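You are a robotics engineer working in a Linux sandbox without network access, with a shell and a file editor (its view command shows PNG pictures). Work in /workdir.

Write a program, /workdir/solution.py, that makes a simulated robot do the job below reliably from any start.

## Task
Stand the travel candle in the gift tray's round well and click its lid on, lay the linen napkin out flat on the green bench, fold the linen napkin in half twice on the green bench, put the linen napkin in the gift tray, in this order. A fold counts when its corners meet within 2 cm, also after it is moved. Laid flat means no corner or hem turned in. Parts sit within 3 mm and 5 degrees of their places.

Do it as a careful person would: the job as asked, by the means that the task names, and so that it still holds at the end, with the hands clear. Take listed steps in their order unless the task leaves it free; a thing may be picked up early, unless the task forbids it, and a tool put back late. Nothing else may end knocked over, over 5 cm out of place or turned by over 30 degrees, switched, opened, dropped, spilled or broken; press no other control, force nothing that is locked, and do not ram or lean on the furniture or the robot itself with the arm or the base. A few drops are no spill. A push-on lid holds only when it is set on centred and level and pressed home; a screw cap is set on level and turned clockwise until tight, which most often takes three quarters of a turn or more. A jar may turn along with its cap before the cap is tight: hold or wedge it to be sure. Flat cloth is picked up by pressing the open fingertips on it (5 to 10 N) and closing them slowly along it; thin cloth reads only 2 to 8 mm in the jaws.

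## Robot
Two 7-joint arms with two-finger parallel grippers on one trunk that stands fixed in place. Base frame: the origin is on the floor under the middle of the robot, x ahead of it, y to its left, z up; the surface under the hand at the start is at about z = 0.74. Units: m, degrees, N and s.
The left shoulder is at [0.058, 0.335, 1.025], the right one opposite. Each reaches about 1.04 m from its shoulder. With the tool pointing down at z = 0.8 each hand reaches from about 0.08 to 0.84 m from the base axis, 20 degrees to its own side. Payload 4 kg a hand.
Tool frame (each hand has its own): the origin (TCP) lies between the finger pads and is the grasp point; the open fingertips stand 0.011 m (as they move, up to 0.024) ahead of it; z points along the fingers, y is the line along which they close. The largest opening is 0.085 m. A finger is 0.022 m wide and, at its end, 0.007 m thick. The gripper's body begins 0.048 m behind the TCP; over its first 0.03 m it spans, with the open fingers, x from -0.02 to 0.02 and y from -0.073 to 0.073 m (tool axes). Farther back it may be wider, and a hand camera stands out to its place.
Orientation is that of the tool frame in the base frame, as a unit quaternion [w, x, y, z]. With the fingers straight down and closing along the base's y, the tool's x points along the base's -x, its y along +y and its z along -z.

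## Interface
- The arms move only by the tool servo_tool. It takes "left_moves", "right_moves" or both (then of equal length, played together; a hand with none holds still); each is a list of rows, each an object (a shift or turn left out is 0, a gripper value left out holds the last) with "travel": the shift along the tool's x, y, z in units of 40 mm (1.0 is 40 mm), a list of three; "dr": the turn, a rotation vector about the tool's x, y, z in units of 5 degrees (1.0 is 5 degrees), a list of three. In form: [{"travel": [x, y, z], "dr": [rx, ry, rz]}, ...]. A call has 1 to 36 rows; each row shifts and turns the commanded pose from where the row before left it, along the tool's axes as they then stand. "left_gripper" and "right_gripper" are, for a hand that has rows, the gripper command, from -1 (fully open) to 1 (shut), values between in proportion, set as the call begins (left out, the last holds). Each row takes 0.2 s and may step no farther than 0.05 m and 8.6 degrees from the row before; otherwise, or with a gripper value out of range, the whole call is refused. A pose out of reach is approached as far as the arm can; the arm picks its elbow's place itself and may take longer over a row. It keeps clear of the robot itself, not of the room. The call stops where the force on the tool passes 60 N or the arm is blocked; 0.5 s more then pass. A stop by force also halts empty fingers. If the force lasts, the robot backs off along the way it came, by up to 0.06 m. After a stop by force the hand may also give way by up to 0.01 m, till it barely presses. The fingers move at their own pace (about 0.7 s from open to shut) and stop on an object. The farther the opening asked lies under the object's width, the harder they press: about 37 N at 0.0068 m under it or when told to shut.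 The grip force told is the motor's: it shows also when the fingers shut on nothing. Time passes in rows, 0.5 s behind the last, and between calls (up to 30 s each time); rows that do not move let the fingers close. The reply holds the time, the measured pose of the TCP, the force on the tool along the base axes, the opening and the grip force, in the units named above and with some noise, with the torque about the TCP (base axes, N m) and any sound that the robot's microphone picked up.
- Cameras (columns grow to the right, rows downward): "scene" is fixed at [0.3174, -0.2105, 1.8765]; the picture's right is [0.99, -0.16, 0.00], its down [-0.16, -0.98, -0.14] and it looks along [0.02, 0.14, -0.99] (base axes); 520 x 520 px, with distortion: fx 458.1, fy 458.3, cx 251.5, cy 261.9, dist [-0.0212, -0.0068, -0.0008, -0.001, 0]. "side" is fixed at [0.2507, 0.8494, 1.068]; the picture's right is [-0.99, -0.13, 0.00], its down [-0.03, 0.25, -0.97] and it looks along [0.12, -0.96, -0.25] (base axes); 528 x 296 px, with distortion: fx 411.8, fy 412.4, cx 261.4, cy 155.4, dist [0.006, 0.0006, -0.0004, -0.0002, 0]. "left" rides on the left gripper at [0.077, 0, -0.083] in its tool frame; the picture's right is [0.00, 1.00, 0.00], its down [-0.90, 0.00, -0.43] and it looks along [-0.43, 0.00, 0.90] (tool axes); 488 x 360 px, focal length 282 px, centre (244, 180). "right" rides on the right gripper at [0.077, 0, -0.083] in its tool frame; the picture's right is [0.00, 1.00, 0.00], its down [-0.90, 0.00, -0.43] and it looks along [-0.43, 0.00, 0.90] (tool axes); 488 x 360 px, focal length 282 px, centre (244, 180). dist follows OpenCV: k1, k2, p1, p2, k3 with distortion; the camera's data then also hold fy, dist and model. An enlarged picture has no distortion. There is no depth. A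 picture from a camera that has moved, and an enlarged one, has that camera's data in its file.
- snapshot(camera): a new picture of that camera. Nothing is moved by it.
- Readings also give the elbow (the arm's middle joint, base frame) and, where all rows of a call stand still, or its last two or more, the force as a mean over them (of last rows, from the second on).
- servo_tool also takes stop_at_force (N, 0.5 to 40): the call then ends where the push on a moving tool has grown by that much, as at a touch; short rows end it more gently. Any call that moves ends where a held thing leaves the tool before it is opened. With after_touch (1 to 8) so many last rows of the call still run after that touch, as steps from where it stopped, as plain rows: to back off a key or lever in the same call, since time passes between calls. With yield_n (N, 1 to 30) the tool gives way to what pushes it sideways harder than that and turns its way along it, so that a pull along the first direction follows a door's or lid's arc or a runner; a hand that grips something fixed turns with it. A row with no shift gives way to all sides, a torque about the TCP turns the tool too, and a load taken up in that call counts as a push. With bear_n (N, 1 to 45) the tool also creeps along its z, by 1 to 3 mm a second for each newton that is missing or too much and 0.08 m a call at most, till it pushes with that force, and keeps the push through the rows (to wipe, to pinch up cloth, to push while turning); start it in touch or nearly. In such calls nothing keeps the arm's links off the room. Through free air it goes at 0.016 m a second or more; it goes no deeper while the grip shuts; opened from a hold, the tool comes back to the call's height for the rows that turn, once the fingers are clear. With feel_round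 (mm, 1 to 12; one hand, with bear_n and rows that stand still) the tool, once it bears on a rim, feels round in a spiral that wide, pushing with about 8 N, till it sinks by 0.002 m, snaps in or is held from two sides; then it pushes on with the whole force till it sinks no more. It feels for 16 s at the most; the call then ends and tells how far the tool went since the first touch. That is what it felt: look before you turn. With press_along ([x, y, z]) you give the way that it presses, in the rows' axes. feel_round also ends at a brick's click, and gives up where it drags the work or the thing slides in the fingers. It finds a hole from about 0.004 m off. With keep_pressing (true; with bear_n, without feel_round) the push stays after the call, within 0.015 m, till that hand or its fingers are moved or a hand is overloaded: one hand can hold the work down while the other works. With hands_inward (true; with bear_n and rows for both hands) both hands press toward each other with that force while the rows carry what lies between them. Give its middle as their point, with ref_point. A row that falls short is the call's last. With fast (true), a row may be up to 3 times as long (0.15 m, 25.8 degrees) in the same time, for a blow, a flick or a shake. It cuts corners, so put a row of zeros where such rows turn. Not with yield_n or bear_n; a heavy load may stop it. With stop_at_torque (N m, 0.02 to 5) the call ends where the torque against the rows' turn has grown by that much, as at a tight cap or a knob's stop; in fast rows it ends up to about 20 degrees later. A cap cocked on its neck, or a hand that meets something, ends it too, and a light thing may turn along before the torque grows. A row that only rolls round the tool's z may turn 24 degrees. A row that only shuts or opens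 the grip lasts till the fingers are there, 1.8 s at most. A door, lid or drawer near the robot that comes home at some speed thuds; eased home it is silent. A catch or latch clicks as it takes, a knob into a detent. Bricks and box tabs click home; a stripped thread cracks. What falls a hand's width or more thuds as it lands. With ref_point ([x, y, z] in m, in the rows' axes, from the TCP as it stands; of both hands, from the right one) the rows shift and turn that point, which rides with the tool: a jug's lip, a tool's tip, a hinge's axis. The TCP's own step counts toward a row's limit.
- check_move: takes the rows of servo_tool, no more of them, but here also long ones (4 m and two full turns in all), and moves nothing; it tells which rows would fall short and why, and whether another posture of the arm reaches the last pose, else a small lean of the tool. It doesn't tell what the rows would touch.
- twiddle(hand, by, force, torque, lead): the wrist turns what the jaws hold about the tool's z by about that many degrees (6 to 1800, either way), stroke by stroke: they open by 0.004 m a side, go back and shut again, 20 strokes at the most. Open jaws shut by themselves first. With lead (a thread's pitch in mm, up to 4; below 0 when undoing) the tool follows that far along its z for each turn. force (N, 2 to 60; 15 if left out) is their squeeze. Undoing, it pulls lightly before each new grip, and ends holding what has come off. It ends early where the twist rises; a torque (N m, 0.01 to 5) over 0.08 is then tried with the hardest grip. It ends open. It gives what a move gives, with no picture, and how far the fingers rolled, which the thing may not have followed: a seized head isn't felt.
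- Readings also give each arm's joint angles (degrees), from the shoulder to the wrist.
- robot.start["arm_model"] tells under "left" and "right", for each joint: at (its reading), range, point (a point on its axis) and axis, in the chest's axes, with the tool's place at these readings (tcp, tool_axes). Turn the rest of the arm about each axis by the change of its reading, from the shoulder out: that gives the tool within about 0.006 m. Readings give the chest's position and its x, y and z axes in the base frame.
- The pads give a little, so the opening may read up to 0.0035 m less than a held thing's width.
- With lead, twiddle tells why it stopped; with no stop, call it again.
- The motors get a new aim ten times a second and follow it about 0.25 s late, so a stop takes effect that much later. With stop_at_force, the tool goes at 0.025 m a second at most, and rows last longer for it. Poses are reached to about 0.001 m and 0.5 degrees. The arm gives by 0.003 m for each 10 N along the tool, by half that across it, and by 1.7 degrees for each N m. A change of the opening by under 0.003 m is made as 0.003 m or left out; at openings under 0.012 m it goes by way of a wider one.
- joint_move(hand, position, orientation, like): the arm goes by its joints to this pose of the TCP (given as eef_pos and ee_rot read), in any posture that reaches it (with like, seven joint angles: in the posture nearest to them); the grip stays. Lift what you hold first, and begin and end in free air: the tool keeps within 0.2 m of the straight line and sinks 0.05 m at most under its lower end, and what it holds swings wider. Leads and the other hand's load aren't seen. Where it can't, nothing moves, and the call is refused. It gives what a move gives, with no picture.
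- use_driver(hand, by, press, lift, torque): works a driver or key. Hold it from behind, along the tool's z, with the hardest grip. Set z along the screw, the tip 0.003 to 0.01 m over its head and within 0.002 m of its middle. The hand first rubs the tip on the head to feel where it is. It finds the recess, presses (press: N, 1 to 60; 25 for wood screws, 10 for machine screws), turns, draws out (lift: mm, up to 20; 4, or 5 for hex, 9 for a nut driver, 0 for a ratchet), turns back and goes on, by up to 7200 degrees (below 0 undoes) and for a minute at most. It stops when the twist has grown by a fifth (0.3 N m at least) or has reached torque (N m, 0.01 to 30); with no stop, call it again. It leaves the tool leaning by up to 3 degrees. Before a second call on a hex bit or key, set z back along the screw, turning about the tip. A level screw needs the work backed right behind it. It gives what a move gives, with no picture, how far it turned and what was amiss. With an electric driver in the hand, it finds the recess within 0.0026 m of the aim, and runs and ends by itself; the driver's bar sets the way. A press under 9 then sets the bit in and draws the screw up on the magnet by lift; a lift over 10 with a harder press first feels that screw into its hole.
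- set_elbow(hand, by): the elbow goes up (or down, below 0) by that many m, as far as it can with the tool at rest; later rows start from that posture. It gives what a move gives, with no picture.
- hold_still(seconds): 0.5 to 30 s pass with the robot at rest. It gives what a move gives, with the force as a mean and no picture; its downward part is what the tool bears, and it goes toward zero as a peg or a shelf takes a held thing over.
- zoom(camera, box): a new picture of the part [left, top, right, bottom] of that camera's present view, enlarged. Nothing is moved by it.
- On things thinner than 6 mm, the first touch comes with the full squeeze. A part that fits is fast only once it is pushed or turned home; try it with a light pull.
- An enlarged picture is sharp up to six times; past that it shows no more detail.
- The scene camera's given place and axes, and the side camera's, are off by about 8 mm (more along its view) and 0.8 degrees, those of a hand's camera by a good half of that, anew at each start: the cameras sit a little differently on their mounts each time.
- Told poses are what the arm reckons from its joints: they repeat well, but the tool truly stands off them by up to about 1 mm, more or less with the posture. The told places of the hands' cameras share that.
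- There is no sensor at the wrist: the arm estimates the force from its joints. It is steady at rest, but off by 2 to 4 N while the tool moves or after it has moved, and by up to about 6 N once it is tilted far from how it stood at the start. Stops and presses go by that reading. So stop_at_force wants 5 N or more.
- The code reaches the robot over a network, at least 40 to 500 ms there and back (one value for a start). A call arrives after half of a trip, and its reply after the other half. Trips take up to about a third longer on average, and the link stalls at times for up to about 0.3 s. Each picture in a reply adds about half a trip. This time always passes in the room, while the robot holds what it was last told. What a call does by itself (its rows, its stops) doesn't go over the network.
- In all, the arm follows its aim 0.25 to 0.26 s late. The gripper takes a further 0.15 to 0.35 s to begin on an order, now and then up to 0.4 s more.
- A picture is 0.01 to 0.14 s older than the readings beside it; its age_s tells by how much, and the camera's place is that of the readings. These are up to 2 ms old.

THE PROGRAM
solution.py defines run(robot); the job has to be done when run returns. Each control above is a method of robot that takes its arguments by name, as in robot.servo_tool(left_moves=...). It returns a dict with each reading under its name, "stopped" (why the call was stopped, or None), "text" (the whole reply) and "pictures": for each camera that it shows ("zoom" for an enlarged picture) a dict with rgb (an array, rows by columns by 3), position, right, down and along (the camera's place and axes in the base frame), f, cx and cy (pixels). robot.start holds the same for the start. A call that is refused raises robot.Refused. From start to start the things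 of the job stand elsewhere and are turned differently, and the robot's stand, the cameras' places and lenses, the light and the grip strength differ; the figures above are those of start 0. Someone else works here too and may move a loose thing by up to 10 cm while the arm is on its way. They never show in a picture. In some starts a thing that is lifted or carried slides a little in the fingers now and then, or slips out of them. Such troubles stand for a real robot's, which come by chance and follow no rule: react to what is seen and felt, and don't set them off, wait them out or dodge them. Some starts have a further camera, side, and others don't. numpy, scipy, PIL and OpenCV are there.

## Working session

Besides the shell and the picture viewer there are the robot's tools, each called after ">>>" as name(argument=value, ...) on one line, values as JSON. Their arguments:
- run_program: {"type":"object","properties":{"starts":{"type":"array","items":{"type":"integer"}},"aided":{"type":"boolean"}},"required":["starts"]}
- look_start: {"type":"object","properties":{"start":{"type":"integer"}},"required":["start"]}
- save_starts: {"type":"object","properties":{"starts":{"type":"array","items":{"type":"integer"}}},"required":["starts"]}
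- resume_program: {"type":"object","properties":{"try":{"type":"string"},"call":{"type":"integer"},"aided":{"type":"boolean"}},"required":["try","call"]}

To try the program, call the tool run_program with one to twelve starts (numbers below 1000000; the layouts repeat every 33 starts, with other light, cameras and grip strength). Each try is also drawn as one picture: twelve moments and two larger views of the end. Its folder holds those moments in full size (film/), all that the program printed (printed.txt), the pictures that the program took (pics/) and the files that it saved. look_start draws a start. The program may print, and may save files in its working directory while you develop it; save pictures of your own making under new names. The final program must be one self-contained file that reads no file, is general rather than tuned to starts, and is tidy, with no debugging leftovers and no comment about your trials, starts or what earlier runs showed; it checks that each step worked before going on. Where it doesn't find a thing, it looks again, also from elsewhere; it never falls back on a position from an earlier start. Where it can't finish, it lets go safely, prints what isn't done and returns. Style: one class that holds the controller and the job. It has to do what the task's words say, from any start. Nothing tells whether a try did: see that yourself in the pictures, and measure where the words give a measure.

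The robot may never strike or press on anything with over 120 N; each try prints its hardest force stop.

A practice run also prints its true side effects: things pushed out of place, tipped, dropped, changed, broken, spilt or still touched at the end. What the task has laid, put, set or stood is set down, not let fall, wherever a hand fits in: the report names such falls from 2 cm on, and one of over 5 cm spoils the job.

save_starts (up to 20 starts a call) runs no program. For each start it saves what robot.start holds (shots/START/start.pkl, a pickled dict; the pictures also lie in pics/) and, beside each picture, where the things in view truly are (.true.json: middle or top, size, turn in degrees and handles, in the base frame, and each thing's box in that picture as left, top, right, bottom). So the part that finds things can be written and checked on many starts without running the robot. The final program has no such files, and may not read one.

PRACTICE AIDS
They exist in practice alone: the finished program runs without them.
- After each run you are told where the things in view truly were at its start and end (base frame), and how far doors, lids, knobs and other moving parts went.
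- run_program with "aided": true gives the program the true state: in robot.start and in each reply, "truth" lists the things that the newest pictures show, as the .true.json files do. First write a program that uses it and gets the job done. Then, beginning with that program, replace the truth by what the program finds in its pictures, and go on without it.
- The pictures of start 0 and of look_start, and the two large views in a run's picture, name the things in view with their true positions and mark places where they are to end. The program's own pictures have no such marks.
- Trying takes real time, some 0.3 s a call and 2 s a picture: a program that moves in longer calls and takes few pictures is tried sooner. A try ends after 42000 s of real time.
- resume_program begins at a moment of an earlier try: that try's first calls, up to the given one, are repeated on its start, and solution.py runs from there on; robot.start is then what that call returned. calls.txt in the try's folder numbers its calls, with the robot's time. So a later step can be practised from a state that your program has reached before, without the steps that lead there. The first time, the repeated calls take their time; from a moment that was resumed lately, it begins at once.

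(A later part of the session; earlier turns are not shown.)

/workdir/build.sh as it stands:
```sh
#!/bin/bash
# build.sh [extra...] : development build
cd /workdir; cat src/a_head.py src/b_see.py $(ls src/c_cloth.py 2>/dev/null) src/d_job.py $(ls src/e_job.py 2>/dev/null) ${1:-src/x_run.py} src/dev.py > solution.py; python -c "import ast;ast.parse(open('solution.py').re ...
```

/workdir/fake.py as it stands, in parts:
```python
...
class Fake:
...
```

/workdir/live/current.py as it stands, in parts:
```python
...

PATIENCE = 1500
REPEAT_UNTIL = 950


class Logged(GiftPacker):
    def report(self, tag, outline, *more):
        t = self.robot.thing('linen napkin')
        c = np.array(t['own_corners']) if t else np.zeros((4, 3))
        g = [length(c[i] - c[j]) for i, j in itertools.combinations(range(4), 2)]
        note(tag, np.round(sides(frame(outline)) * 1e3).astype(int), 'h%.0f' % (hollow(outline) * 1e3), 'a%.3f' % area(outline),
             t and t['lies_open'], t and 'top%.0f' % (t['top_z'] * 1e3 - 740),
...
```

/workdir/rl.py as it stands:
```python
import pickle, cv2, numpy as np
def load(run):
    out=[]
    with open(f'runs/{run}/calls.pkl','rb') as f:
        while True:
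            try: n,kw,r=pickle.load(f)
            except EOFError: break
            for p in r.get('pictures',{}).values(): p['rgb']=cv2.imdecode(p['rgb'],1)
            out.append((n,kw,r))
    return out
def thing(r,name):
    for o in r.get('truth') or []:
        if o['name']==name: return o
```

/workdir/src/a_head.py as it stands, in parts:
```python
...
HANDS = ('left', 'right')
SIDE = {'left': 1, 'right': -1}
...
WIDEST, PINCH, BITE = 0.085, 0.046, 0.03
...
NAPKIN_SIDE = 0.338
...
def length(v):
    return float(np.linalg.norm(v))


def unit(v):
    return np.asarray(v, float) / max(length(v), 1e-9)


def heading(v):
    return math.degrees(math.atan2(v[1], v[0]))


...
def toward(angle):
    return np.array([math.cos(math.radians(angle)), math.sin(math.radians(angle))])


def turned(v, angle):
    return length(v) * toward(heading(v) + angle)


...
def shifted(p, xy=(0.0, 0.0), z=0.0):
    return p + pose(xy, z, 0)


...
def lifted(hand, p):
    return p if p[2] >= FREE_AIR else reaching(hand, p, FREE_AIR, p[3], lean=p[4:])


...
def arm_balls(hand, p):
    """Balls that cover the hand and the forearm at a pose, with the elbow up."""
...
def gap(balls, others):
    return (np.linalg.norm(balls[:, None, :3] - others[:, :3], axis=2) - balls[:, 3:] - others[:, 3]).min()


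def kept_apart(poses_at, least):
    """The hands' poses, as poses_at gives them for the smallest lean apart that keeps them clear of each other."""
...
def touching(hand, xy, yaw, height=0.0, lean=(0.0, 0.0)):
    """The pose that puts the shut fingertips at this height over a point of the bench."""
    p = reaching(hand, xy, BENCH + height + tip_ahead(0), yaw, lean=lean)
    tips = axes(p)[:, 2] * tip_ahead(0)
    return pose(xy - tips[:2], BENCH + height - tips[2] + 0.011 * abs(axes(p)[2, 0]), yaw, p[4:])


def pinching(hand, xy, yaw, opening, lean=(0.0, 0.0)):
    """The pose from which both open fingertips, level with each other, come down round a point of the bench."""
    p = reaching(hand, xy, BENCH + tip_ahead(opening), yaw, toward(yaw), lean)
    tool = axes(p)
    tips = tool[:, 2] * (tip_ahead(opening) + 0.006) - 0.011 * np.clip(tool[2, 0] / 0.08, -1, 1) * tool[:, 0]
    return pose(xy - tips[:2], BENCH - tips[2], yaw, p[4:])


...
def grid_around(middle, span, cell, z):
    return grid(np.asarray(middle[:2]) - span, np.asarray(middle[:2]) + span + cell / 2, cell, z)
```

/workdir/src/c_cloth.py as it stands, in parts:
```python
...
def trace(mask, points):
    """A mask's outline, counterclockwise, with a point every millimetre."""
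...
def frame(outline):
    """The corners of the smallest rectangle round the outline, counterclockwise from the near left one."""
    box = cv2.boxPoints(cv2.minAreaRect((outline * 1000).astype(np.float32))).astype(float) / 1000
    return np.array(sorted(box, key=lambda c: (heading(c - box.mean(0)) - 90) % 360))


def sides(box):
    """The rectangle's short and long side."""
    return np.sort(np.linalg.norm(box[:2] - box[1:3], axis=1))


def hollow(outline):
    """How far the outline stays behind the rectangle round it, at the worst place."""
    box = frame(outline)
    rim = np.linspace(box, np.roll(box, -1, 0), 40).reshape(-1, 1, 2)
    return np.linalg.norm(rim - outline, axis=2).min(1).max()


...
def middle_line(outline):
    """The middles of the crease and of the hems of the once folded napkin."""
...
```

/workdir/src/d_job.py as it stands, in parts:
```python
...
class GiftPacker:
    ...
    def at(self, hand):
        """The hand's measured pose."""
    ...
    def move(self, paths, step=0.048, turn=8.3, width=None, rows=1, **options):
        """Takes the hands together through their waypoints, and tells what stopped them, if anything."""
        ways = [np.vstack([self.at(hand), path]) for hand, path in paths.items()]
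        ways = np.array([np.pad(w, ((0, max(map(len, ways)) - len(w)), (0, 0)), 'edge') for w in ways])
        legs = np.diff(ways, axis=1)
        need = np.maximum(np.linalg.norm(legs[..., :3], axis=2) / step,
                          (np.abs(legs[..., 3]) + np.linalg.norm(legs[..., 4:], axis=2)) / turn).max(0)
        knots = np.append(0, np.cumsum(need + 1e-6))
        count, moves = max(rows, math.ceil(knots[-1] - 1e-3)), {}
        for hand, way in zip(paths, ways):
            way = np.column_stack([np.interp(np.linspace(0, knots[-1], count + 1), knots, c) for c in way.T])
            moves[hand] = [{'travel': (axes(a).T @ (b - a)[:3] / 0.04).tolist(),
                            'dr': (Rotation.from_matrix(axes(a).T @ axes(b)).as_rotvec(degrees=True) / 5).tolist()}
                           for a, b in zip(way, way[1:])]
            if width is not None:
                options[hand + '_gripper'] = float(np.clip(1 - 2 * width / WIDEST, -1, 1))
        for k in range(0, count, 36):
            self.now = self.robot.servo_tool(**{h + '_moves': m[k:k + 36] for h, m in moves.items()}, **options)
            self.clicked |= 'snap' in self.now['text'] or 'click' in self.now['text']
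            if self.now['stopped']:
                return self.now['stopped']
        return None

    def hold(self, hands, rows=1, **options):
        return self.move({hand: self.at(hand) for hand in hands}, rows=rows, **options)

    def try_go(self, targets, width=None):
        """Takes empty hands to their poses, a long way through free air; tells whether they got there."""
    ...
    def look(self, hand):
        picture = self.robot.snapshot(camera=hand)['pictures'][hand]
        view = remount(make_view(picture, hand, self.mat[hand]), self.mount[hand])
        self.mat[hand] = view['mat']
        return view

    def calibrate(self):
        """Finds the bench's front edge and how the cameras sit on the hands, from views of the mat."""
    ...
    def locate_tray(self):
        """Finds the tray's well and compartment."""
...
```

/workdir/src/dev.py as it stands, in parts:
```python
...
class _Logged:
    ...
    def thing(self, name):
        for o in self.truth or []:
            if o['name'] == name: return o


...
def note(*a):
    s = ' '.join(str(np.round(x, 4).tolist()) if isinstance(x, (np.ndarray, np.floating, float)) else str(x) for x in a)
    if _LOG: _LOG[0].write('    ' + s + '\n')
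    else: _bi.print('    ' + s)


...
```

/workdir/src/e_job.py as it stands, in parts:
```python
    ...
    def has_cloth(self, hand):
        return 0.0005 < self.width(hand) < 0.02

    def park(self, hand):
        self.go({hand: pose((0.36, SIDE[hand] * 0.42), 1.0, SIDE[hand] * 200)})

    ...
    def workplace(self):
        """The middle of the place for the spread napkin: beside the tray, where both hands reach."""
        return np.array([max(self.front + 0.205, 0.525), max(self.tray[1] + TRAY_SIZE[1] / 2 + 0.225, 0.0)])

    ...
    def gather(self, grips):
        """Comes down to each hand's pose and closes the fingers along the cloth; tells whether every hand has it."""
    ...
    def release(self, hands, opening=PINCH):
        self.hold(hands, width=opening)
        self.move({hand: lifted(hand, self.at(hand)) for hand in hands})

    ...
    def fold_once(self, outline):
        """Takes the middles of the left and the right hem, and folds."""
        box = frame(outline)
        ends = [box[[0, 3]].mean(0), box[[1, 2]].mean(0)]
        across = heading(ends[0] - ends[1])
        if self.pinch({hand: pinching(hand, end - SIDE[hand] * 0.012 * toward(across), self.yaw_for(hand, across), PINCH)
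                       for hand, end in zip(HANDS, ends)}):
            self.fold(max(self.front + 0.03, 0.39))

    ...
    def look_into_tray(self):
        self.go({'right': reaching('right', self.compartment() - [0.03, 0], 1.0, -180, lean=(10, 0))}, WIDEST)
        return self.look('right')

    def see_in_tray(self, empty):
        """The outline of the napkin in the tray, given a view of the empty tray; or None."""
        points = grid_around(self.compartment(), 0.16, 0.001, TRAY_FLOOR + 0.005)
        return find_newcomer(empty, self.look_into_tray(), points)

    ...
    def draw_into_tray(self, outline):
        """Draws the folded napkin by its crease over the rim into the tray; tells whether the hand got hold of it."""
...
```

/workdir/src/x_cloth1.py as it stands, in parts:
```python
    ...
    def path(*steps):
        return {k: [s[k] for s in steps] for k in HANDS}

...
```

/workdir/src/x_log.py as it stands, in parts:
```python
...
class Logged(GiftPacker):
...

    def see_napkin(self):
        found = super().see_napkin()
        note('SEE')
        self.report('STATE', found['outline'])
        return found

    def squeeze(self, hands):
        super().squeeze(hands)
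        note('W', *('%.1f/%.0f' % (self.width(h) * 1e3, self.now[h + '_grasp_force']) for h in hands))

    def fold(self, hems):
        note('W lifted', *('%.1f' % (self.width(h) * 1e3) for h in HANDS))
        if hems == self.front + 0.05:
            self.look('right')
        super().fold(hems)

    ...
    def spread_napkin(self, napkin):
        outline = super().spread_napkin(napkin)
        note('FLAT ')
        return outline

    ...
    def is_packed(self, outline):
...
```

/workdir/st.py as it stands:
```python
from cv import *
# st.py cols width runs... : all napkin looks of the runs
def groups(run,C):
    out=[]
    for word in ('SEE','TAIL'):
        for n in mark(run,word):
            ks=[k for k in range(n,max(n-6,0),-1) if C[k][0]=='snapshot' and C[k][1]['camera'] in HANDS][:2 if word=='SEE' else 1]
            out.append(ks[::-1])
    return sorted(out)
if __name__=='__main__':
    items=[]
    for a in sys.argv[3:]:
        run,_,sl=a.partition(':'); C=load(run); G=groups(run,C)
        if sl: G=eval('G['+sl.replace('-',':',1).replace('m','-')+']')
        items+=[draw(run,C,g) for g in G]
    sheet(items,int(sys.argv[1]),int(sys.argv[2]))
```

```bash
cd /workdir; python - <<'E'
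from rl import load
import collections
C=load('023_start893')
print(collections.Counter((n,tuple(r.get('pictures',{}))) for n,kw,r in C))
E
for f in runs/01[789]_* runs/02[0123]_*; do n=${f##*start}; echo "$((n%33)) $(awk '/ t=[0-9]/{match($0,/ t=[0-9]+/); t=substr($0,RSTART+3,RLENGTH-3)} /^    lid at|^    mount/{if(!a)a=t} /^    FLAT/{if(!b)b=t} END{print a, b?b:">" t}' $f/log.txt)"; done | sort -n | awk '{a[$1]=a[$1] " " $2 "/" $3} END{for(k in a) print k, a[k]}' | sort -n; sed -n '/^#373 /,/^#425 /p' runs/023_start893/log.txt | cut -c1-150 | sed 's/servo_tool//; s/_moves//g'
```

```text
Counter({('servo_tool', ()): 266, ('joint_move', ()): 86, ('snapshot', ('right',)): 44, ('snapshot', ('left',)): 30, ('start', ('scene', 'right', 'left', 'side')): 1, ('zoom', ('zoom',)): 1})
0  169/764 46/575 48/>1185 49/747
1  181/750 246/766 310/897 47/>998 52/1096
2  169/470 184/>8967 221/805 46/647 47/1255 47/756
3  155/410 180/440 47/596 48/>1218 48/>1295
4  190/435 45/>1185 47/750
5  200/916 46/457 49/581 57/389
6  47/471 49/400 51/688
7  180/409 218/1112 231/487 52/634 69/>976
8  187/640 46/>1271 47/>1204 61/661
9  50/616 52/>1218 68/588
10  161/509 54/>1193 67/670
11  46/296 47/556 53/485
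12  180/471 200/456 226/762 61/1081
13  46/316 50/>1158 52/487
14  184/759 52/421
15  47/426
16  48/431
17  194/356 203/390
18  166/546
19  137/402 47/500
20  172/836 54/769
21  229/548 49/546
22  48/376
23  199/523
24  150/363
25  190/823 49/728
26  195/516 219/576 63/>1419
27  48/402
28  182/771 194/509 340/658
29  50/>1431
30  126/405
31  44/839
32  171/408
#373 snapshot {'camera': 'right'} real 0 nap [[0.388, 0.188, 0.741], [0.392, 0.181, 0.752], [0.389, -0.15, 0.744], [0.392, -0.148, 0.743]] open 0.51 t
    SEE
    STATE [173, 338] h7 a0.056 0.51 top12 [14, 4]
    FOLD2
#374 joint_move {'hand': 'left', 'position': [0.535, 0.02, 0.89], 'orientation': [0.0, 0.995, 0.003, -0.105], 'like': [13.409, 35.0, -30.0, 85.0, 20.0
#375 joint_move {'hand': 'right', 'position': [0.393, 0.02, 0.89], 'orientation': [-0.0, 0.995, 0.003, 0.105], 'like': [26.617, 35.0, -30.0, 85.0, 20.
#376  {'left': 2, 'right': 2, 'left_gripper': -0.082, 'right_gripper': -0.082} real 1 t=845.5 | l [0.5352, 0.0205, 0.8086] F[1.9
#377  {'left': 2} real 1 t=846.5 | l [0.5344, 0.0204, 0.7757] F[0.6, -0.1, 1.8] w0.0464 g0.1
#378  {'left': 2} real 2 t=847.4 | l [0.535, 0.0209, 0.7677] F[2.5, 0.0, 0.2] w0.046 g0.0
#379  {'left': 6, 'bear_n': 8} real 5 t=849.1 | l [0.535, 0.0205, 0.7646] F[0.1, 1.4, 8.4] w0.0464 g1.0
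#380  {'left': 2, 'bear_n': 8, 'left_gripper': 0.882} real 11 t=851.7 | l [0.5352, 0.0189, 0.767] F[1.2, -1.9, 7.7] w0.0036 g12.1
#381  {'left': 1, 'left_gripper': 1.0} real 38 t=857.2 | l [0.5352, 0.0189, 0.767] F[1.3, -1.6, 7.7] w0.0036 g11.7
    W 3.6/12
#382  {'left': 5} real 8 t=858.8 | l [0.5082, 0.0214, 0.8283] F[-0.4, 0.1, 0.7] w0.0036 g11.5
#383  {'right': 2} real 4 t=859.7 | r [0.4013, 0.0199, 0.7748] F[0.0, 1.5, -0.8] w0.0464 g0.1
#384  {'right': 2} real 5 t=860.7 | r [0.4017, 0.02, 0.7688] F[0.7, 0.5, -0.7] w0.0464 g0.0
#385  {'right': 6, 'bear_n': 8} real 8 t=862.4 | r [0.4029, 0.0203, 0.7651] F[-1.5, -1.0, 7.8] w0.0468 g1.0
#386  {'right': 2, 'bear_n': 8, 'right_gripper': 0.882} real 16 t=865.4 | r [0.4042, 0.0215, 0.7676] F[1.4, 1.2, 7.4] w0.0036 g6.9
#387  {'right': 1, 'right_gripper': 1.0} real 39 t=870.9 | r [0.4042, 0.0215, 0.7676] F[1.6, 1.1, 7.6] w0.0036 g7.6
    W 3.6/8
#388  {'left': 4, 'right': 4} real 11 t=872.2 | l [0.5342, 0.02, 0.8184] F[-2.2, -0.4, 1.5] w0.0036 g11.5 | r [0.4045, 0.0194, 0
    W lifted 3.6 3.2
#389 snapshot {'camera': 'right'} real 1 nap [[0.392, 0.146, 0.741], [0.392, 0.128, 0.752], [0.39, -0.103, 0.744], [0.395, -0.102, 0.743]] open 0.35 t
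#390  {'left': 6, 'right': 6} real 11 t=874.1 | l [0.4915, 0.0209, 0.9466] F[0.0, 0.2, 0.3] w0.0036 g11.6 | r [0.3657, 0.0204, 0
#391  {'left': 17, 'right': 17} real 25 t=878.0 | l [0.1622, 0.0814, 0.9478] F[1.7, -0.5, 1.6] w0.0036 g10.8 | r [0.1632, -0.040
#392  {'left': 19, 'right': 19} real 31 t=883.1 | l [0.404, 0.082, 0.7708] F[0.5, -2.3, 4.7] w0.0032 g33.0 | r [0.4055, -0.042, 
#393  {'left': 5, 'right': 5, 'left_gripper': 0.176, 'right_gripper': 0.176} real 8 t=884.6 | l [0.4365, 0.0821, 0.7682] F[0.7, 
#394  {'left': 3, 'right': 3} real 3 t=885.8 | l [0.436, 0.0818, 0.8904] F[0.8, 0.5, 1.1] w0.0352 g0.0 | r [0.4333, -0.0424, 0.8
#395 joint_move {'hand': 'left', 'position': [0.343, 0.15, 1.06], 'orientation': [0.0, 0.737, 0.676, 0.0], 'like': [13.034, 35.0, -30.0, 85.0, 20.0, 6
#396 joint_move {'hand': 'right', 'position': [0.343, -0.11, 1.06], 'orientation': [0.0, 0.737, -0.676, 0.0], 'like': [18.339, 35.0, -30.0, 85.0, 20.0
#397  {'left': 1, 'right': 1, 'left_gripper': -1.0, 'right_gripper': -1.0} real 1 t=900.6 | l [0.3428, 0.1501, 1.0599] F[-0.5, 0
#398 snapshot {'camera': 'left'} real 0 nap [[0.276, -0.076, 0.741], [0.298, -0.075, 0.755], [0.292, -0.085, 0.741], [0.3, -0.083, 0.742]] open 0.25 t
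#399 snapshot {'camera': 'right'} real 0 nap [[0.276, -0.076, 0.741], [0.298, -0.075, 0.755], [0.292, -0.085, 0.741], [0.3, -0.083, 0.742]] open 0.25 
    SEE
    STATE [170, 174] h16 a0.028 0.25 top21 [26, 18, 25, 18, 15, 8]
#400 joint_move {'hand': 'left', 'position': [0.36, 0.42, 1.0], 'orientation': [0.0, 0.985, 0.174, 0.0], 'like': [-35.72, 35.0, -30.0, 85.0, 20.0, 65.
#401 joint_move {'hand': 'right', 'position': [0.398, -0.469, 1.1], 'orientation': [0.0, 0.707, 0.707, 0.0], 'like': [-41.481, 35.0, -30.0, 85.0, 20.0
#402 snapshot {'camera': 'right'} real 0 nap [[0.276, -0.076, 0.741], [0.298, -0.075, 0.755], [0.292, -0.085, 0.741], [0.3, -0.083, 0.742]] open 0.25 
#403 joint_move {'hand': 'right', 'position': [0.403, -0.485, 1.0], 'orientation': [0.0, 0.996, 0.0, 0.087], 'like': [-43.579, 35.0, -30.0, 85.0, 20.0
#404 snapshot {'camera': 'right'} real 1 nap [[0.276, -0.076, 0.741], [0.298, -0.075, 0.755], [0.292, -0.085, 0.741], [0.3, -0.083, 0.742]] open 0.25 
#405 joint_move {'hand': 'right', 'position': [0.432, 0.011, 0.89], 'orientation': [-0.021, 0.686, 0.727, -0.022], 'like': [22.796, 35.0, -30.0, 85.0,
#406  {'right': 2, 'right_gripper': 0.082} real 1 t=931.8 | r [0.4311, 0.0108, 0.8086] F[0.3, 0.8, -0.8] w0.0391 g0.0
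#407  {'right': 2} real 1 t=932.8 | r [0.4322, 0.0109, 0.7801] F[0.2, 0.7, 0.0] w0.0391 g0.0
#408  {'right': 3} real 4 t=933.9 | r [0.4315, 0.0103, 0.7699] F[-0.2, 2.7, -1.3] w0.0391 g0.1
#409  {'right': 7, 'bear_n': 8} real 6 t=935.9 | r [0.432, 0.011, 0.7635] F[0.4, -0.4, 8.1] w0.04 g1.6
#410  {'right': 2, 'bear_n': 8, 'right_gripper': 0.271} real 4 t=936.8 | r [0.4296, 0.0113, 0.7644] F[4.4, 2.1, 6.8] w0.0316 g1.6
#411  {'right': 2, 'bear_n': 8, 'right_gripper': 0.435} real 4 t=937.8 | r [0.425, 0.011, 0.7648] F[4.0, 2.0, 10.4] w0.0244 g1.9
#412  {'right': 2, 'bear_n': 8, 'right_gripper': 0.6} real 6 t=938.7 | r [0.4204, 0.0108, 0.7658] F[2.5, 4.0, 7.9] w0.0149 g5.0
#413  {'right': 2, 'bear_n': 8, 'right_gripper': 0.882} real 9 t=940.1 | r [0.4165, 0.0099, 0.7665] F[2.4, 2.1, 9.5] w0.0076 g20.1
#414  {'right': 1, 'right_gripper': 1.0} real 5 t=940.9 | r [0.4166, 0.0099, 0.7665] F[2.6, 1.9, 9.5] w0.0076 g20.4
    W 7.6/20
#415 snapshot {'camera': 'right'} real 1 nap [[0.278, -0.077, 0.741], [0.3, -0.076, 0.755], [0.294, -0.085, 0.741], [0.302, -0.084, 0.742]] open 0.24 
    W scoop True
#416  {'right': 28} real 45 t=947.1 | r [0.4296, -0.365, 0.8139] F[1.0, 1.3, -2.5] w0.0029 g4.0
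#417  {'right': 13} real 23 t=950.3 | r [0.4326, -0.5442, 0.7781] F[0.9, 1.1, 0.6] w0.0036 g6.1
#418 snapshot {'camera': 'right'} real 1 nap [[0.338, -0.402, 0.746], [0.342, -0.426, 0.76], [0.333, -0.412, 0.746], [0.335, -0.418, 0.747]] open 0.22
#419  {'right': 5, 'bear_n': 5} real 14 t=951.9 | r [0.4324, -0.5447, 0.7734] F[1.3, -0.2, 2.3] w0.0036 g6.2
#420  {'right': 2, 'bear_n': 5, 'right_gripper': 0.675} real 9 t=953.3 | r [0.4322, -0.5489, 0.7719] F[2.4, 1.8, 0.1] w0.0137 g0.0
#421  {'right': 2, 'bear_n': 5, 'right_gripper': 0.435} real 4 t=954.3 | r [0.4327, -0.5541, 0.771] F[1.0, 2.9, 6.5] w0.024 g1.0
#422  {'right': 3} real 4 t=955.4 | r [0.4326, -0.5541, 0.8872] F[0.3, 0.6, -2.0] w0.0236 g0.1
#423 joint_move {'hand': 'right', 'position': [0.403, -0.485, 1.0], 'orientation': [0.0, 0.996, 0.0, 0.087], 'like': [-43.579, 35.0, -30.0, 85.0, 20.0
#424  {'right': 1, 'right_gripper': -1.0} real 1 t=959.6 | r [0.4024, -0.4852, 0.9996] F[-2.0, 1.8, -2.0] w0.0852 g0.1
#425 snapshot {'camera': 'right'} real 1 nap [[0.338, -0.402, 0.746], [0.342, -0.427, 0.76], [0.333, -0.412, 0.746], [0.335, -0.417, 0.747]] open 0.26
```

```bash
cd /workdir; cat h2.py; sed -n 1,200p fake.py | head -90
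```

```text
import sys; sys.path.insert(0,'/workdir')
from cv import *
from st import groups
from fake import G,Fake,load
J=G['GiftPacker']
def outl(run,i): return pickle.load(open(f'ds/{run}.pkl','rb'))[i]['napkin']
def rect(c,a,b,t=0):
    pts=grid_around(c,.3,.0015,0); d=pts[...,:2]-c; o=trace((abs(d@toward(t))<a/2)&(abs(d@toward(t+90))<b/2),pts); return {'outline':o,'red':np.zeros(len(o),bool),'whole':True}
FRONT=float(sys.argv[1]); TY=float(sys.argv[2]); X=max(FRONT+.205,.525); Y=max(TY+.336,0); V=int(sys.argv[3])
def cal(s): s.front=FRONT; s.well=np.array([FRONT+.08,TY]); s.tray=s.well+[.111,0]; s.tray_axis=np.array([-1.,0])
J.stand_candle=cal
for n in ('locate_tray','close_candle'): setattr(J,n,lambda s:None)
J.see_napkin=lambda s:seq.pop(0); J.look=lambda s,h:True
G['project']=lambda v,p:np.ones((4,2))*50; Fake.zoom=lambda s,**k:s.r
G['find_newcomer']=lambda *a:rect((FRONT+.224,TY),.17,.17)['outline']
o=Fake.servo_tool
def st_(s,**k):
    r=o(s,**k)
    for h in HANDS: r[h+'_width']=max(r[h+'_width'],0.004); r[h+'_grasp_force']=20*(r[h+'_width']<0.005)
    ps={h:job_at(r,h) for h in HANDS}
    if V: print({a.replace('_moves','').replace('_gripper','G'):(len(b) if 'moves' in a else round(b,2)) for a,b in k.items()},*[np.round(ps[h],3) for h in HANDS if h+'_moves' in k],'gap %.3f'%gap(*[arm_balls(h,ps[h]) for h in HANDS]))
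    r['time_s']+=float(sys.argv[4]); return r
Fake.thing=lambda s,n:None
Fake.servo_tool=st_
def job_at(r,h):
    j=J.__new__(J); j.now=r; return j.at(h)
st=load('008_start2')[0][2]
F=lambda:[rect((X,Y),.336,.336),rect((FRONT+.122,max(Y,.02)),.172,.338,3),rect((FRONT+.122,max(Y,.02)),.17,.17,3)]
seq=F()+F() if V else [outl('008_start28',0),outl('012_start27',2),outl('013_start5',7),outl('013_start5',7),outl('013_start5',7)]+F()[:2]+[rect((FRONT+.122,max(Y,.02)),.17,.19,3)]+F()+F()
try: G['_run'](Fake(st))
except IndexError: print('end')
# dry run: replays a recorded run's pictures with a perfect robot, to catch coding errors
import sys,pickle,numpy as np
from rl import *
from scipy.spatial.transform import Rotation
src=open('solution.py').read(); G={}; exec(src,G)
class Fake:
    Refused=type('Refused',(Exception,),{})
    def __init__(s,start): s.start=start; s.r=dict(start); s.r['pictures']={}; s.r['stopped']=None; s.r['text']=''
    def _fix(s,h):
        p=np.array(s.r[h+'_eef_pos']); q=s.r[h+'_ee_rot']; R=Rotation.from_quat(q[1:]+q[:1]).as_matrix()
        sd=G['SIDE'][h]; yaw=G['heading'](-R[:2,0]); az=G['heading'](p-G['SHOULDER'][h])
        s.r[h+'_joint angles']=[0]*6+[G['wrap'](sd*(az-yaw)+180)]
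    def servo_tool(s,**k):
        s.r=dict(s.r)
        for h in ('left','right'):
            if h+'_moves' in k:
                p=np.array(s.r[h+'_eef_pos']); q=s.r[h+'_ee_rot']; R=Rotation.from_quat(q[1:]+q[:1])
                rows=k[h+'_moves']; assert len(rows)<=36
                for m in rows[:len(rows)//3+1 if 'stop_at_force' in k else 99]:
                    assert np.linalg.norm(m['travel'])*.04<=.05*(3 if k.get('fast') else 1) and np.linalg.norm(m['dr'])*5<=8.6*(3 if k.get('fast') else 1),m
                    p=p+R.apply(np.array(m['travel'])*.04); R=R*Rotation.from_rotvec(np.array(m['dr'])*5,degrees=True)
                x,y,z,w=R.as_quat(); s.r[h+'_eef_pos']=p.tolist(); s.r[h+'_ee_rot']=[w,x,y,z]; s._fix(h)
                if h+'_gripper' in k: s.r[h+'_width']=max(0.002,(1-k[h+'_gripper'])/2*.085)
        return s.r
    def joint_move(s,hand,position,orientation,like):
        s.r=dict(s.r); s.r[hand+'_eef_pos']=position; s.r[hand+'_ee_rot']=list(orientation); s._fix(hand); return s.r
    def snapshot(s,camera): return s.r
```

```bash
cd /workdir; cat > src/x_hover.py <<'E'


PATIENCE = 1020
FULL_FROM = 760
REPEAT_UNTIL = 0
# name, rise, hover height (None: press), opening, inset
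VARIANTS = [('A', 0.065, 0.004, 0.06, 0.014), ('C', 0.085, 0.009, 0.066, 0.014), ('D', 0.065, None, 0.028, 0.013),
            ('E', 0.065, 0.008, 0.06, 0.024)]


class Trial(Logged):
    count = None

    def corners(self):
        return np.array(self.robot.thing('linen napkin')['own_corners'])

    def side_zoom(self, at):
        p = self.robot.start['pictures'].get('side')
        if p:
            d = np.array([p['right'], p['down'], p['along']]) @ (at - np.array(p['position']))
            u = d[:2] / d[2] * p['f'] + [p['cx'], p['cy']]
            lo, hi = np.clip(u - [75, 50], 0, None), np.minimum(u + [75, 50], p['rgb'].shape[1::-1])
            if (hi - lo).min() > 30:
                with contextlib.suppress(self.robot.Refused):
                    self.robot.zoom(camera='side', box=[int(v) for v in (*lo, *hi)])

    def take_layers(self, crease, hem, name, rise, hover, opening, inset):
        out, span = unit(crease - hem), length(crease - hem) - 0.013
        slack = span - math.sqrt(span ** 2 - rise * (rise + PINCH))
        spot, yaw = hem + inset * out, heading(out) - 180
        left = pinching('left', crease - 0.013 * out, heading(out) + 180, PINCH, -12 * out)
        raised = shifted(left, -slack * out, rise)
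        right = kept_apart(lambda lean: {
            'left': shifted(raised, -0.004 * out),
            'right': pinching('right', spot, yaw, opening, lean * out) if hover is None else touching('right', spot, yaw, hover, lean * out)},
            19)['right']
        if not self.try_go({'left': shifted(left, z=0.04), 'right': shifted(right, -0.012 * out, 0.035)}, PINCH):
            note('BLOCKED')
            return False
        if not self.gather({'left': left}):
            return False
        self.move({'left': raised}, 0.015)
        self.hold(['right'], width=opening)
        self.look('right')
        self.tent = self.corners()[self.order]
        self.side_zoom(np.append((crease + hem) / 2, 0.78))
        if hover is None:
            self.gather({'right': right})
        else:
            self.move({'right': right}, 0.012)
            for width in (0.04, 0.022, 0.008):
                self.hold(['right'], width=width)
            self.squeeze(['right'])
        level = touching('right', self.tips('right')[:2], yaw, 0.052, 12 * out)
        self.move({'left': shifted(left, z=0.05), 'right': level}, 0.015)
        return True

    def smooth(self, middle, along):
        self.move({h: shifted(self.at(h), z=min(0.012 - self.tips(h)[2], 0) * self.has_cloth(h)) for h in HANDS}, 0.02)
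        self.hold(HANDS, width=0.04)
        self.move({h: shifted(self.at(h), z=max(0.05 - self.tips(h)[2], 0)) for h in HANDS})
        poses = {h: touching(h, middle + SIDE[h] * 0.1 * along, self.at(h)[3], 0.004) for h in HANDS}
        self.move({h: [shifted(self.at(h), SIDE[h] * 0.1 * along), shifted(p, z=0.04)] for h, p in poses.items()})
        self.move(poses, 0.012)
        self.hold(HANDS, 4, bear_n=15)
        self.move({h: shifted(self.at(h), SIDE[h] * 0.04 * along) for h in HANDS}, 0.008, bear_n=15)
        self.move({hand: lifted(hand, self.at(hand)) for hand in HANDS})

    def sweep(self, hands, stances, step=0.03, **options):
        if options.get('width') == 0.035 and self.second:
            self.look('right')
            note('BEFORE RELEASE')
        return super().sweep(hands, stances, step, **options)

    def trial(self, outline):
        """Tells whether the fold was made."""
        self.count = int(self.now['time_s'] * 10) if self.count is None else self.count + 1
        variant = VARIANTS[self.count % len(VARIANTS)]
        c0 = self.corners()[self.order]
        crease, hem = middle_line(outline)
        along = turned(unit(crease - hem), 90)
        note('FOLD2', *variant)
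        if not self.take_layers(crease, hem, *variant):
            self.release(HANDS)
            return False
        self.look('right')
        c = self.corners()[self.order]
        tips = self.tips('right')
        before, after = np.abs((c0[:, :2] - hem) @ along), np.abs((c[:, :2] - tips[:2]) @ along)
        out = unit(self.tips('left')[:2] - tips[:2])
        note('RESULT', variant[0], 'k%d' % self.k, 'W %.1f %.1f' % tuple(self.width(h) * 1e3 for h in HANDS),
             '| before', *('%3.0f' % v for v in before * 1e3),
             '| tent', *('%3.0f' % abs(v) for v in (self.tent[:, :2] - hem) @ along * 1e3),
             '| after', *('%3.0f' % v for v in after * 1e3),
             '| x', *('%3.0f' % v for v in (c[:, :2] - tips[:2]) @ out * 1e3))
        self.k += 1
        good = np.ptp(after) < 0.013 and after.max() < 0.142 and self.has_cloth('right')
        if good and self.now['time_s'] > FULL_FROM or self.now['time_s'] > PATIENCE - 110 and self.width('right') > 0.0023:
            self.second = True
            self.fold(self.front + 0.05)
            return True
        self.smooth((crease + hem) / 2, along)
        return False

    def stand_candle(self):
        self.calibrate()
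        self.locate_tray()

    def close_candle(self):
        pass

    def pack_napkin(self):
        self.robot.parts = False
        note('mount', self.mount, 'front', self.front)
        note('lid at 0 well', self.well)
        note('VARIANT', self.front, 'tray', self.tray, self.tray_axis)
        self.napkin = self.workplace() + [0.1, 0.3]
        napkin = self.see_napkin()
        while self.now['time_s'] < PATIENCE:
            outline = self.spread_napkin(napkin)
            c = self.corners()
            near, far = np.argsort(c[:, 0])[:2], np.argsort(c[:, 0])[2:]
            near, far = near[np.argsort(-c[near, 1])], far[np.argsort(-c[far, 1])]
            self.order, self.k, self.second = [near[0], far[0], far[1], near[1]], 0, False
            self.fold_once(outline)
            napkin = self.see_napkin()
            while self.now['time_s'] < PATIENCE + 60:
                off = sides(frame(napkin['outline'])) - NAPKIN_SIDE / np.array([2, 1])
                if not (off.min() > -0.016 and off.max() < 0.016 and hollow(napkin['outline']) < 0.03):
                    note('SPOILT')
                    break
                made = self.trial(napkin['outline'])
                napkin = self.see_napkin()
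                if made:
                    if sides(frame(napkin['outline']))[1] < 0.21:
                        self.park('left')
                        empty = self.look_into_tray()
                        outline = self.see_in_tray(empty) if self.draw_into_tray(napkin['outline']) else None
                        if outline is not None:
                            self.is_packed(outline)
                    return


def run(robot):
    Trial(robot).run()
E
./build.sh "src/x_log.py src/x_hover.py"
cat > h4.py <<'E'
import sys; sys.path.insert(0,'/workdir')
from cv import *
from fake import G,Fake,load
J=G['GiftPacker']; T=G['Trial']
def rect(c,a,b,t=0):
    pts=grid_around(c,.3,.0015,0); d=pts[...,:2]-c; o=trace((abs(d@toward(t))<a/2)&(abs(d@toward(t+90))<b/2),pts); return {'outline':o,'red':np.zeros(len(o),bool),'whole':True}
FRONT=float(sys.argv[1]); TY=float(sys.argv[2]); X=max(FRONT+.205,.525); Y=max(TY+.336,0); V=int(sys.argv[3])
def cal(s): s.front=FRONT; s.well=np.array([FRONT+.08,TY]); s.tray=s.well+[.111,0]; s.tray_axis=np.array([-1.,0])
T.stand_candle=cal
J.see_napkin=lambda s:seq.pop(0) if seq else (rect((FRONT+.13,max(Y,.02)),.17,.17,3) if s.second else rect((max(FRONT+.03,.39)+.084,max(Y,.02)),.172,.338,3)); J.look=lambda s,h:True
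T.corners=lambda s:np.array([[.4,.17,.74],[.4,.171,.74],[.7,-.17,.74],[.7,-.171,.74]])
G['project']=lambda v,p:np.ones((4,2))*50; Fake.zoom=lambda s,**k:(print('zoom',k),s.r)[1]
G['find_newcomer']=lambda *a:rect((FRONT+.224,TY),.17,.17)['outline']
o=Fake.servo_tool
def st_(s,**k):
    r=o(s,**k)
    for h in HANDS: r[h+'_width']=max(r[h+'_width'],0.004); r[h+'_grasp_force']=20*(r[h+'_width']<0.005)
    ps={h:job_at(r,h) for h in HANDS}
    if V: print({a.replace('_moves','').replace('_gripper','G'):(len(b) if 'moves' in a else round(b,2)) for a,b in k.items()},*[np.round(ps[h],3) for h in HANDS if h+'_moves' in k],'gap %.3f'%gap(*[arm_balls(h,ps[h]) for h in HANDS]))
    r['time_s']+=float(sys.argv[4]); return r
Fake.thing=lambda s,n:None
Fake.servo_tool=st_
def job_at(r,h):
    j=J.__new__(J); j.now=r; return j.at(h)
st=load('008_start2')[0][2]
st['pictures']={c:dict(p,rgb=cv2.imdecode(p['rgb'],1)) if p['rgb'].ndim<3 else p for c,p in st['pictures'].items()}
seq=[rect((X,Y),.336,.336)]
G['_run'](Fake(st))
E
python - <<'E'
import numpy as np
np.set_printoptions(suppress=True)
E
python h4.py 0.254 -0.45 1 8 2>&1 | sed 's/  */ /g' | cut -c1-200 | sed -n '12,75p'
```

```text
{'left': 1, 'right': 1, 'leftG': 1.0, 'rightG': 1.0} [ 0.524 0.154 0.767 270. 0. 0. ] [ 0.524 -0.156 0.767 -270. 0. -0. ] gap 0.186
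 W 4.0/20 4.0/20
 W lifted 4.0 4.0
{'left': 8, 'right': 8} [ 0.484 0.152 0.944 270. 0. 0. ] [ 0.484 -0.154 0.944 -270. 0. -0. ] gap 0.182
{'left': 12, 'right': 12} [ 0.19 0.173 0.947 270. -23.947 -0. ] [ 0.19 -0.133 0.947 -270. -23.947 -0. ] gap 0.182
{'left': 24, 'right': 24} [ 0.536 0.173 0.768 270. 0. 0. ] [ 0.536 -0.133 0.768 -270. 0. -0. ] gap 0.183
{'left': 5, 'right': 5, 'leftG': 0.18, 'rightG': 0.18} [ 0.568 0.173 0.768 270. 0. 0. ] [ 0.568 -0.133 0.768 -270. 0. -0. ] gap 0.182
{'left': 3, 'right': 3} [ 0.568 0.173 0.89 270. 0. 0. ] [ 0.568 -0.133 0.89 -270. 0. -0. ] gap 0.182
 SEE
 STATE [172, 338] h2 a0.057 None None []
 FOLD2 A 0.065 0.004 0.06 0.014
{'left': 2, 'right': 2, 'leftG': -0.08, 'rightG': -0.08} [ 0.541 0.024 0.809 182.99 -11.984 -0.626] [ 0.383 0.015 0.806 -177.01 18.974 0.991] gap 0.070
{'left': 2} [ 0.541 0.024 0.775 182.99 -11.984 -0.626] gap 0.077
{'left': 1} [ 0.541 0.024 0.769 182.99 -11.984 -0.626] gap 0.078
{'left': 6, 'bear_n': 8} [ 0.541 0.024 0.769 182.99 -11.984 -0.626] gap 0.078
{'left': 2, 'bear_n': 8, 'leftG': 0.88} [ 0.541 0.024 0.769 182.99 -11.984 -0.626] gap 0.078
{'left': 1, 'leftG': 1.0} [ 0.541 0.024 0.769 182.99 -11.984 -0.626] gap 0.078
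 W 4.0/20
{'left': 5} [ 0.516 0.022 0.834 182.99 -11.984 -0.626] gap 0.047
{'right': 1, 'rightG': -0.41} [ 0.383 0.015 0.806 -177.01 18.974 0.991] gap 0.047
zoom {'camera': 'side', 'box': [133, 140, 283, 240]}
{'right': 4} [ 0.395 0.016 0.771 -177.01 18.974 0.991] gap 0.039
{'right': 1, 'rightG': 0.06} [ 0.395 0.016 0.771 -177.01 18.974 0.991] gap 0.039
{'right': 1, 'rightG': 0.48} [ 0.395 0.016 0.771 -177.01 18.974 0.991] gap 0.039
{'right': 1, 'rightG': 0.81} [ 0.395 0.016 0.771 -177.01 18.974 0.991] gap 0.039
{'right': 1, 'rightG': 1.0} [ 0.395 0.016 0.771 -177.01 18.974 0.991] gap 0.039
 W 4.0/20
{'left': 4, 'right': 4} [ 0.541 0.024 0.819 182.99 -11.984 -0.626] [ 0.397 0.016 0.818 -177.01 11.984 0.626] gap 0.042
 RESULT A k0 W 4.0 4.0 | before 155 202 203 154 | tent 155 202 203 154 | after 155 202 203 154 | x 6 287 287 6
{'left': 3, 'right': 3} [ 0.541 0.024 0.776 182.99 -11.984 -0.626] [ 0.397 0.016 0.776 -177.01 11.984 0.626] gap 0.042
{'left': 1, 'right': 1, 'leftG': 0.06, 'rightG': 0.06} [ 0.541 0.024 0.776 182.99 -11.984 -0.626] [ 0.397 0.016 0.776 -177.01 11.984 0.626] gap 0.042
{'left': 1, 'right': 1} [ 0.541 0.024 0.812 182.99 -11.984 -0.626] [ 0.397 0.016 0.812 -177.01 11.984 0.626] gap 0.042
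{'left': 4, 'right': 4} [ 0.469 0.12 0.808 182.99 0. 0. ] [ 0.479 -0.08 0.808 -177.01 -0. -0. ] gap 0.056
{'left': 4, 'right': 4} [ 0.469 0.12 0.768 182.99 0. 0. ] [ 0.479 -0.08 0.768 -177.01 -0. -0. ] gap 0.056
{'left': 4, 'right': 4, 'bear_n': 15} [ 0.469 0.12 0.768 182.99 0. 0. ] [ 0.479 -0.08 0.768 -177.01 -0. -0. ] gap 0.056
{'left': 5, 'right': 5, 'bear_n': 15} [ 0.467 0.16 0.768 182.99 0. 0. ] [ 0.481 -0.12 0.768 -177.01 -0. -0. ] gap 0.136
{'left': 3, 'right': 3} [ 0.467 0.16 0.89 182.99 0. 0. ] [ 0.481 -0.12 0.89 -177.01 -0. -0. ] gap 0.136
 SEE
 STATE [172, 338] h2 a0.057 None None []
 FOLD2 C 0.085 0.009 0.066 0.014
{'left': 2, 'right': 2, 'leftG': -0.08, 'rightG': -0.08} [ 0.541 0.024 0.809 182.99 -11.984 -0.626] [ 0.383 0.015 0.811 -177.01 18.974 0.991] gap 0.071
{'left': 2} [ 0.541 0.024 0.775 182.99 -11.984 -0.626] gap 0.078
{'left': 1} [ 0.541 0.024 0.769 182.99 -11.984 -0.626] gap 0.080
{'left': 6, 'bear_n': 8} [ 0.541 0.024 0.769 182.99 -11.984 -0.626] gap 0.080
{'left': 2, 'bear_n': 8, 'leftG': 0.88} [ 0.541 0.024 0.769 182.99 -11.984 -0.626] gap 0.080
{'left': 1, 'leftG': 1.0} [ 0.541 0.024 0.769 182.99 -11.984 -0.626] gap 0.080
 W 4.0/20
{'left': 7} [ 0.501 0.021 0.854 182.99 -11.984 -0.626] gap 0.036
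{'right': 1, 'rightG': -0.55} [ 0.383 0.015 0.811 -177.01 18.974 0.991] gap 0.036
zoom {'camera': 'side', 'box': [133, 140, 283, 240]}
{'right': 4} [ 0.395 0.016 0.776 -177.01 18.974 0.991] gap 0.025
{'right': 1, 'rightG': 0.06} [ 0.395 0.016 0.776 -177.01 18.974 0.991] gap 0.025
{'right': 1, 'rightG': 0.48} [ 0.395 0.016 0.776 -177.01 18.974 0.991] gap 0.025
{'right': 1, 'rightG': 0.81} [ 0.395 0.016 0.776 -177.01 18.974 0.991] gap 0.025
{'right': 1, 'rightG': 1.0} [ 0.395 0.016 0.776 -177.01 18.974 0.991] gap 0.025
 W 4.0/20
{'left': 4, 'right': 4} [ 0.541 0.024 0.819 182.99 -11.984 -0.626] [ 0.397 0.016 0.818 -177.01 11.984 0.626] gap 0.042
 RESULT C k1 W 4.0 4.0 | before 155 202 203 154 | tent 155 202 203 154 | after 155 202 203 154 | x 6 287 287 6
{'left': 3, 'right': 3} [ 0.541 0.024 0.776 182.99 -11.984 -0.626] [ 0.397 0.016 0.776 -177.01 11.984 0.626] gap 0.042
{'left': 1, 'right': 1, 'leftG': 0.06, 'rightG': 0.06} [ 0.541 0.024 0.776 182.99 -11.984 -0.626] [ 0.397 0.016 0.776 -177.01 11.984 0.626] gap 0.042
{'left': 1, 'right': 1} [ 0.541 0.024 0.812 182.99 -11.984 -0.626] [ 0.397 0.016 0.812 -177.01 11.984 0.626] gap 0.042
{'left': 4, 'right': 4} [ 0.469 0.12 0.808 182.99 0. 0. ] [ 0.479 -0.08 0.808 -177.01 -0. -0. ] gap 0.056
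{'left': 4, 'right': 4} [ 0.469 0.12 0.768 182.99 0. 0. ] [ 0.479 -0.08 0.768 -177.01 -0. -0. ] gap 0.056
{'left': 4, 'right': 4, 'bear_n': 15} [ 0.469 0.12 0.768 182.99 0. 0. ] [ 0.479 -0.08 0.768 -177.01 -0. -0. ] gap 0.056
```

```bash
cd /workdir; cp src/e_job.py old/e_job_023.py; sed -i 's/self.fold(max(self.front + 0.03, 0.39))/self.fold(max(self.front + 0.03, 0.42))/' src/e_job.py; ./build.sh "src/x_log.py src/x_hover.py"; python h4.py 0.404 -0.45 0 8 2>&1 | sed 's/  */ /g' | cut -c1-140 | tail -22; python h4.py 0.454 -0.45 1 8 2>&1 | sed 's/  */ /g' | cut -c1-200 | grep -A14 "FOLD2 D" | head -18
```

```text
 STATE [172, 338] h2 a0.057 None None []
 FOLD2 A 0.065 0.004 0.06 0.014
 W 4.0/20
zoom {'camera': 'side', 'box': [118, 141, 268, 241]}
 W 4.0/20
 RESULT A k4 W 4.0 4.0 | before 157 199 200 156 | tent 157 199 200 156 | after 157 199 200 156 | x -38 244 243 -38
 SEE
 STATE [172, 338] h2 a0.057 None None []
 FOLD2 C 0.085 0.009 0.066 0.014
 W 4.0/20
zoom {'camera': 'side', 'box': [118, 141, 268, 241]}
 W 4.0/20
 RESULT C k5 W 4.0 4.0 | before 157 199 200 156 | tent 157 199 200 156 | after 157 199 200 156 | x -38 244 243 -38
 W lifted 4.0 4.0
 BEFORE RELEASE
 SEE
 STATE [170, 170] h2 a0.028 None None []
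 W 4.0/20
 W scoop True
 TRAY [168, 168] h1 a0.028 None None [] True 0.0 1256.0
zoom {'camera': 'right', 'box': [42, 42, 58, 58]}
The candle stands closed in the well, and the napkin lies folded in the tray.
 FOLD2 D 0.065 None 0.028 0.013
{'left': 2, 'right': 2, 'leftG': -0.08, 'rightG': -0.08} [ 0.634 0.023 0.809 182.99 -9.986 -0.522] [ 0.484 0.016 0.807 -177.01 18.974 0.991] gap 0.042
{'left': 2} [ 0.634 0.023 0.775 182.99 -9.986 -0.522] gap 0.037
{'left': 1} [ 0.634 0.023 0.769 182.99 -9.986 -0.522] gap 0.036
{'left': 6, 'bear_n': 8} [ 0.634 0.023 0.769 182.99 -9.986 -0.522] gap 0.036
{'left': 2, 'bear_n': 8, 'leftG': 0.88} [ 0.634 0.023 0.769 182.99 -9.986 -0.522] gap 0.036
{'left': 1, 'leftG': 1.0} [ 0.634 0.023 0.769 182.99 -9.986 -0.522] gap 0.036
 W 4.0/20
{'left': 5} [ 0.609 0.022 0.834 182.99 -9.986 -0.522] gap 0.035
{'right': 1, 'rightG': 0.34} [ 0.484 0.016 0.807 -177.01 18.974 0.991] gap 0.035
zoom {'camera': 'side', 'box': [100, 142, 250, 242]}
{'right': 2} [ 0.496 0.016 0.778 -177.01 18.974 0.991] gap 0.029
{'right': 1} [ 0.496 0.016 0.772 -177.01 18.974 0.991] gap 0.029
{'right': 6, 'bear_n': 8} [ 0.496 0.016 0.772 -177.01 18.974 0.991] gap 0.029
{'right': 2, 'bear_n': 8, 'rightG': 0.88} [ 0.496 0.016 0.772 -177.01 18.974 0.991] gap 0.029
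```

```bash
cd /workdir; head -30 runs/010_start30/log.txt | grep -o "^#[0-9]* [a-z_]*\|real [0-9]* t=[0-9.]*" | paste - - | head -24 | tr '\n' ';'; echo; for r in 011 012 013 014 017 018 019 020 021 023; do python - $r <<'E'
import sys,re,glob
out=[]
for f in sorted(glob.glob(f'runs/{sys.argv[1]}_*/log.txt')):
    L=open(f).read()
    real=sum(int(x) for x in re.findall(r' real (\d+)',L)); t=re.findall(r' t=(\d+)',L)
    if t: out.append('%.1f'%(real/int(t[-1])))
print(sys.argv[1],*out)
E
done; ls -la runs/015_start0 runs/016_start1; cat runs/016_start1/printed.txt | head -20
```

```text
#1 hold_still	real 3 t=357.7;#2 snapshot	#3 servo_tool;real 8 t=360.7	#4 servo_tool;real 15 t=363.2	#5 zoom;#6 servo_tool	real 56 t=369.8;#7 zoom	#8 zoom;#9 servo_tool	real 20 t=372.3;#10 zoom	#11 zoom;#12 servo_tool	real 23 t=375.3;#13 zoom	#14 zoom;#15 servo_tool	real 14 t=377.8;#16 zoom	#17 zoom;#18 servo_tool	real 22 t=380.5;#19 servo_tool	real 15 t=382.2;#20 zoom	#21 zoom;
011 5.0 4.3 4.8 4.6 4.5 4.4 4.5 5.2 4.8 5.1 4.7 4.9
012 6.0 6.3 6.6 7.1 6.9 6.1 6.6 6.2 6.5 6.4 6.2 6.1
013 5.0 5.0 5.5 5.2 5.8 5.7 5.7 5.1 5.1 5.6 5.5 5.7
014 5.7 5.4 5.2 5.6 5.5 5.4 5.0 5.0 5.4 5.2 5.2 5.5
017 4.6 4.6 4.2 4.8 4.3 4.5 5.0 3.7 4.4 4.6 5.2 4.8
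018 4.1 4.4 5.1 4.2 4.3 4.5 4.6 3.6 4.9 4.7 4.1 3.8
019 4.4 4.5 4.9 4.8 4.5 4.8 4.9 4.9 4.6 4.6 4.8 4.7
020 6.1 4.6 5.1 6.3 5.4 6.0 6.0 6.4 6.3 5.9 5.8 6.3
021 5.6 5.0 5.6 5.4 5.3 5.8 4.8 5.9 5.6 5.9 5.3 5.8
023 2.5 2.3 2.8 2.3 2.4 2.5 2.3 2.2 2.2 2.5 2.3 2.4
runs/015_start0:
total 748
drwxr-xr-x   2 agent agent   4096 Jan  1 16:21 .
drwxr-xr-x 206 agent agent  12288 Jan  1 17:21 ..
-rw-r--r--   1 agent agent     78 Jan  1  1970 calls.txt
-rw-r--r--   1 agent agent 736040 Jan  1  1970 film.png
-rw-r--r--   1 agent agent     48 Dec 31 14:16 printed.txt
-rw-r--r--   1 agent agent    149 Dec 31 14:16 solution.py

runs/016_start1:
total 720
drwxr-xr-x   2 agent agent   4096 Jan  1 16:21 .
drwxr-xr-x 206 agent agent  12288 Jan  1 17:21 ..
-rw-r--r--   1 agent agent     78 Jan  1  1970 calls.txt
-rw-r--r--   1 agent agent 705244 Jan  1  1970 film.png
-rw-r--r--   1 agent agent     47 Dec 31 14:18 printed.txt
-rw-r--r--   1 agent agent    149 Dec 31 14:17 solution.py
begin 1798726666.520775
end 1798726692.0519176
```

```bash
cd /workdir; python - <<'E'
import re,time
s=open('src/x_hover.py').read()
s=s.replace("PATIENCE = 1020\nFULL_FROM = 760\n","PATIENCE = 1500\nimport time\nT0 = %d\n\n\ndef minutes():\n    return (time.time() - T0) / 60\n\n\n"%(time.time()+30))
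s=s.replace("good and self.now['time_s'] > FULL_FROM or self.now['time_s'] > PATIENCE - 110 and self.width('right') > 0.0023",
            "good and (minutes() > 52 or self.now['time_s'] > 1150) or (minutes() > 66 or self.now['time_s'] > 1400) and self.width('right') > 0.0023")
s=s.replace("while self.now['time_s'] < PATIENCE + 60:","while self.now['time_s'] < 1550 and minutes() < 76:")
s=s.replace("    def side_zoom(","""    def see_napkin(self):
        global PATIENCE
        note('MINUTES', minutes())
        if minutes() > 68:
            PATIENCE = 0
        return super().see_napkin()

    def side_zoom(""")
open('src/x_hover.py','w').write(s)
E
./build.sh "src/x_log.py src/x_hover.py"; python h4.py 0.404 -0.45 0 8 2>&1 | sed 's/  */ /g' | cut -c1-140 | tail -8; grep -n "T0 =" solution.py
```

```text
 MINUTES -0.4712
 SEE
 STATE [170, 170] h2 a0.028 None None []
 W 4.0/20
 W scoop True
 TRAY [168, 168] h1 a0.028 None None [] True 0.0 1608.0
zoom {'camera': 'right', 'box': [42, 42, 58, 58]}
The candle stands closed in the well, and the napkin lies folded in the tray.
1449:T0 = 1798829489
```

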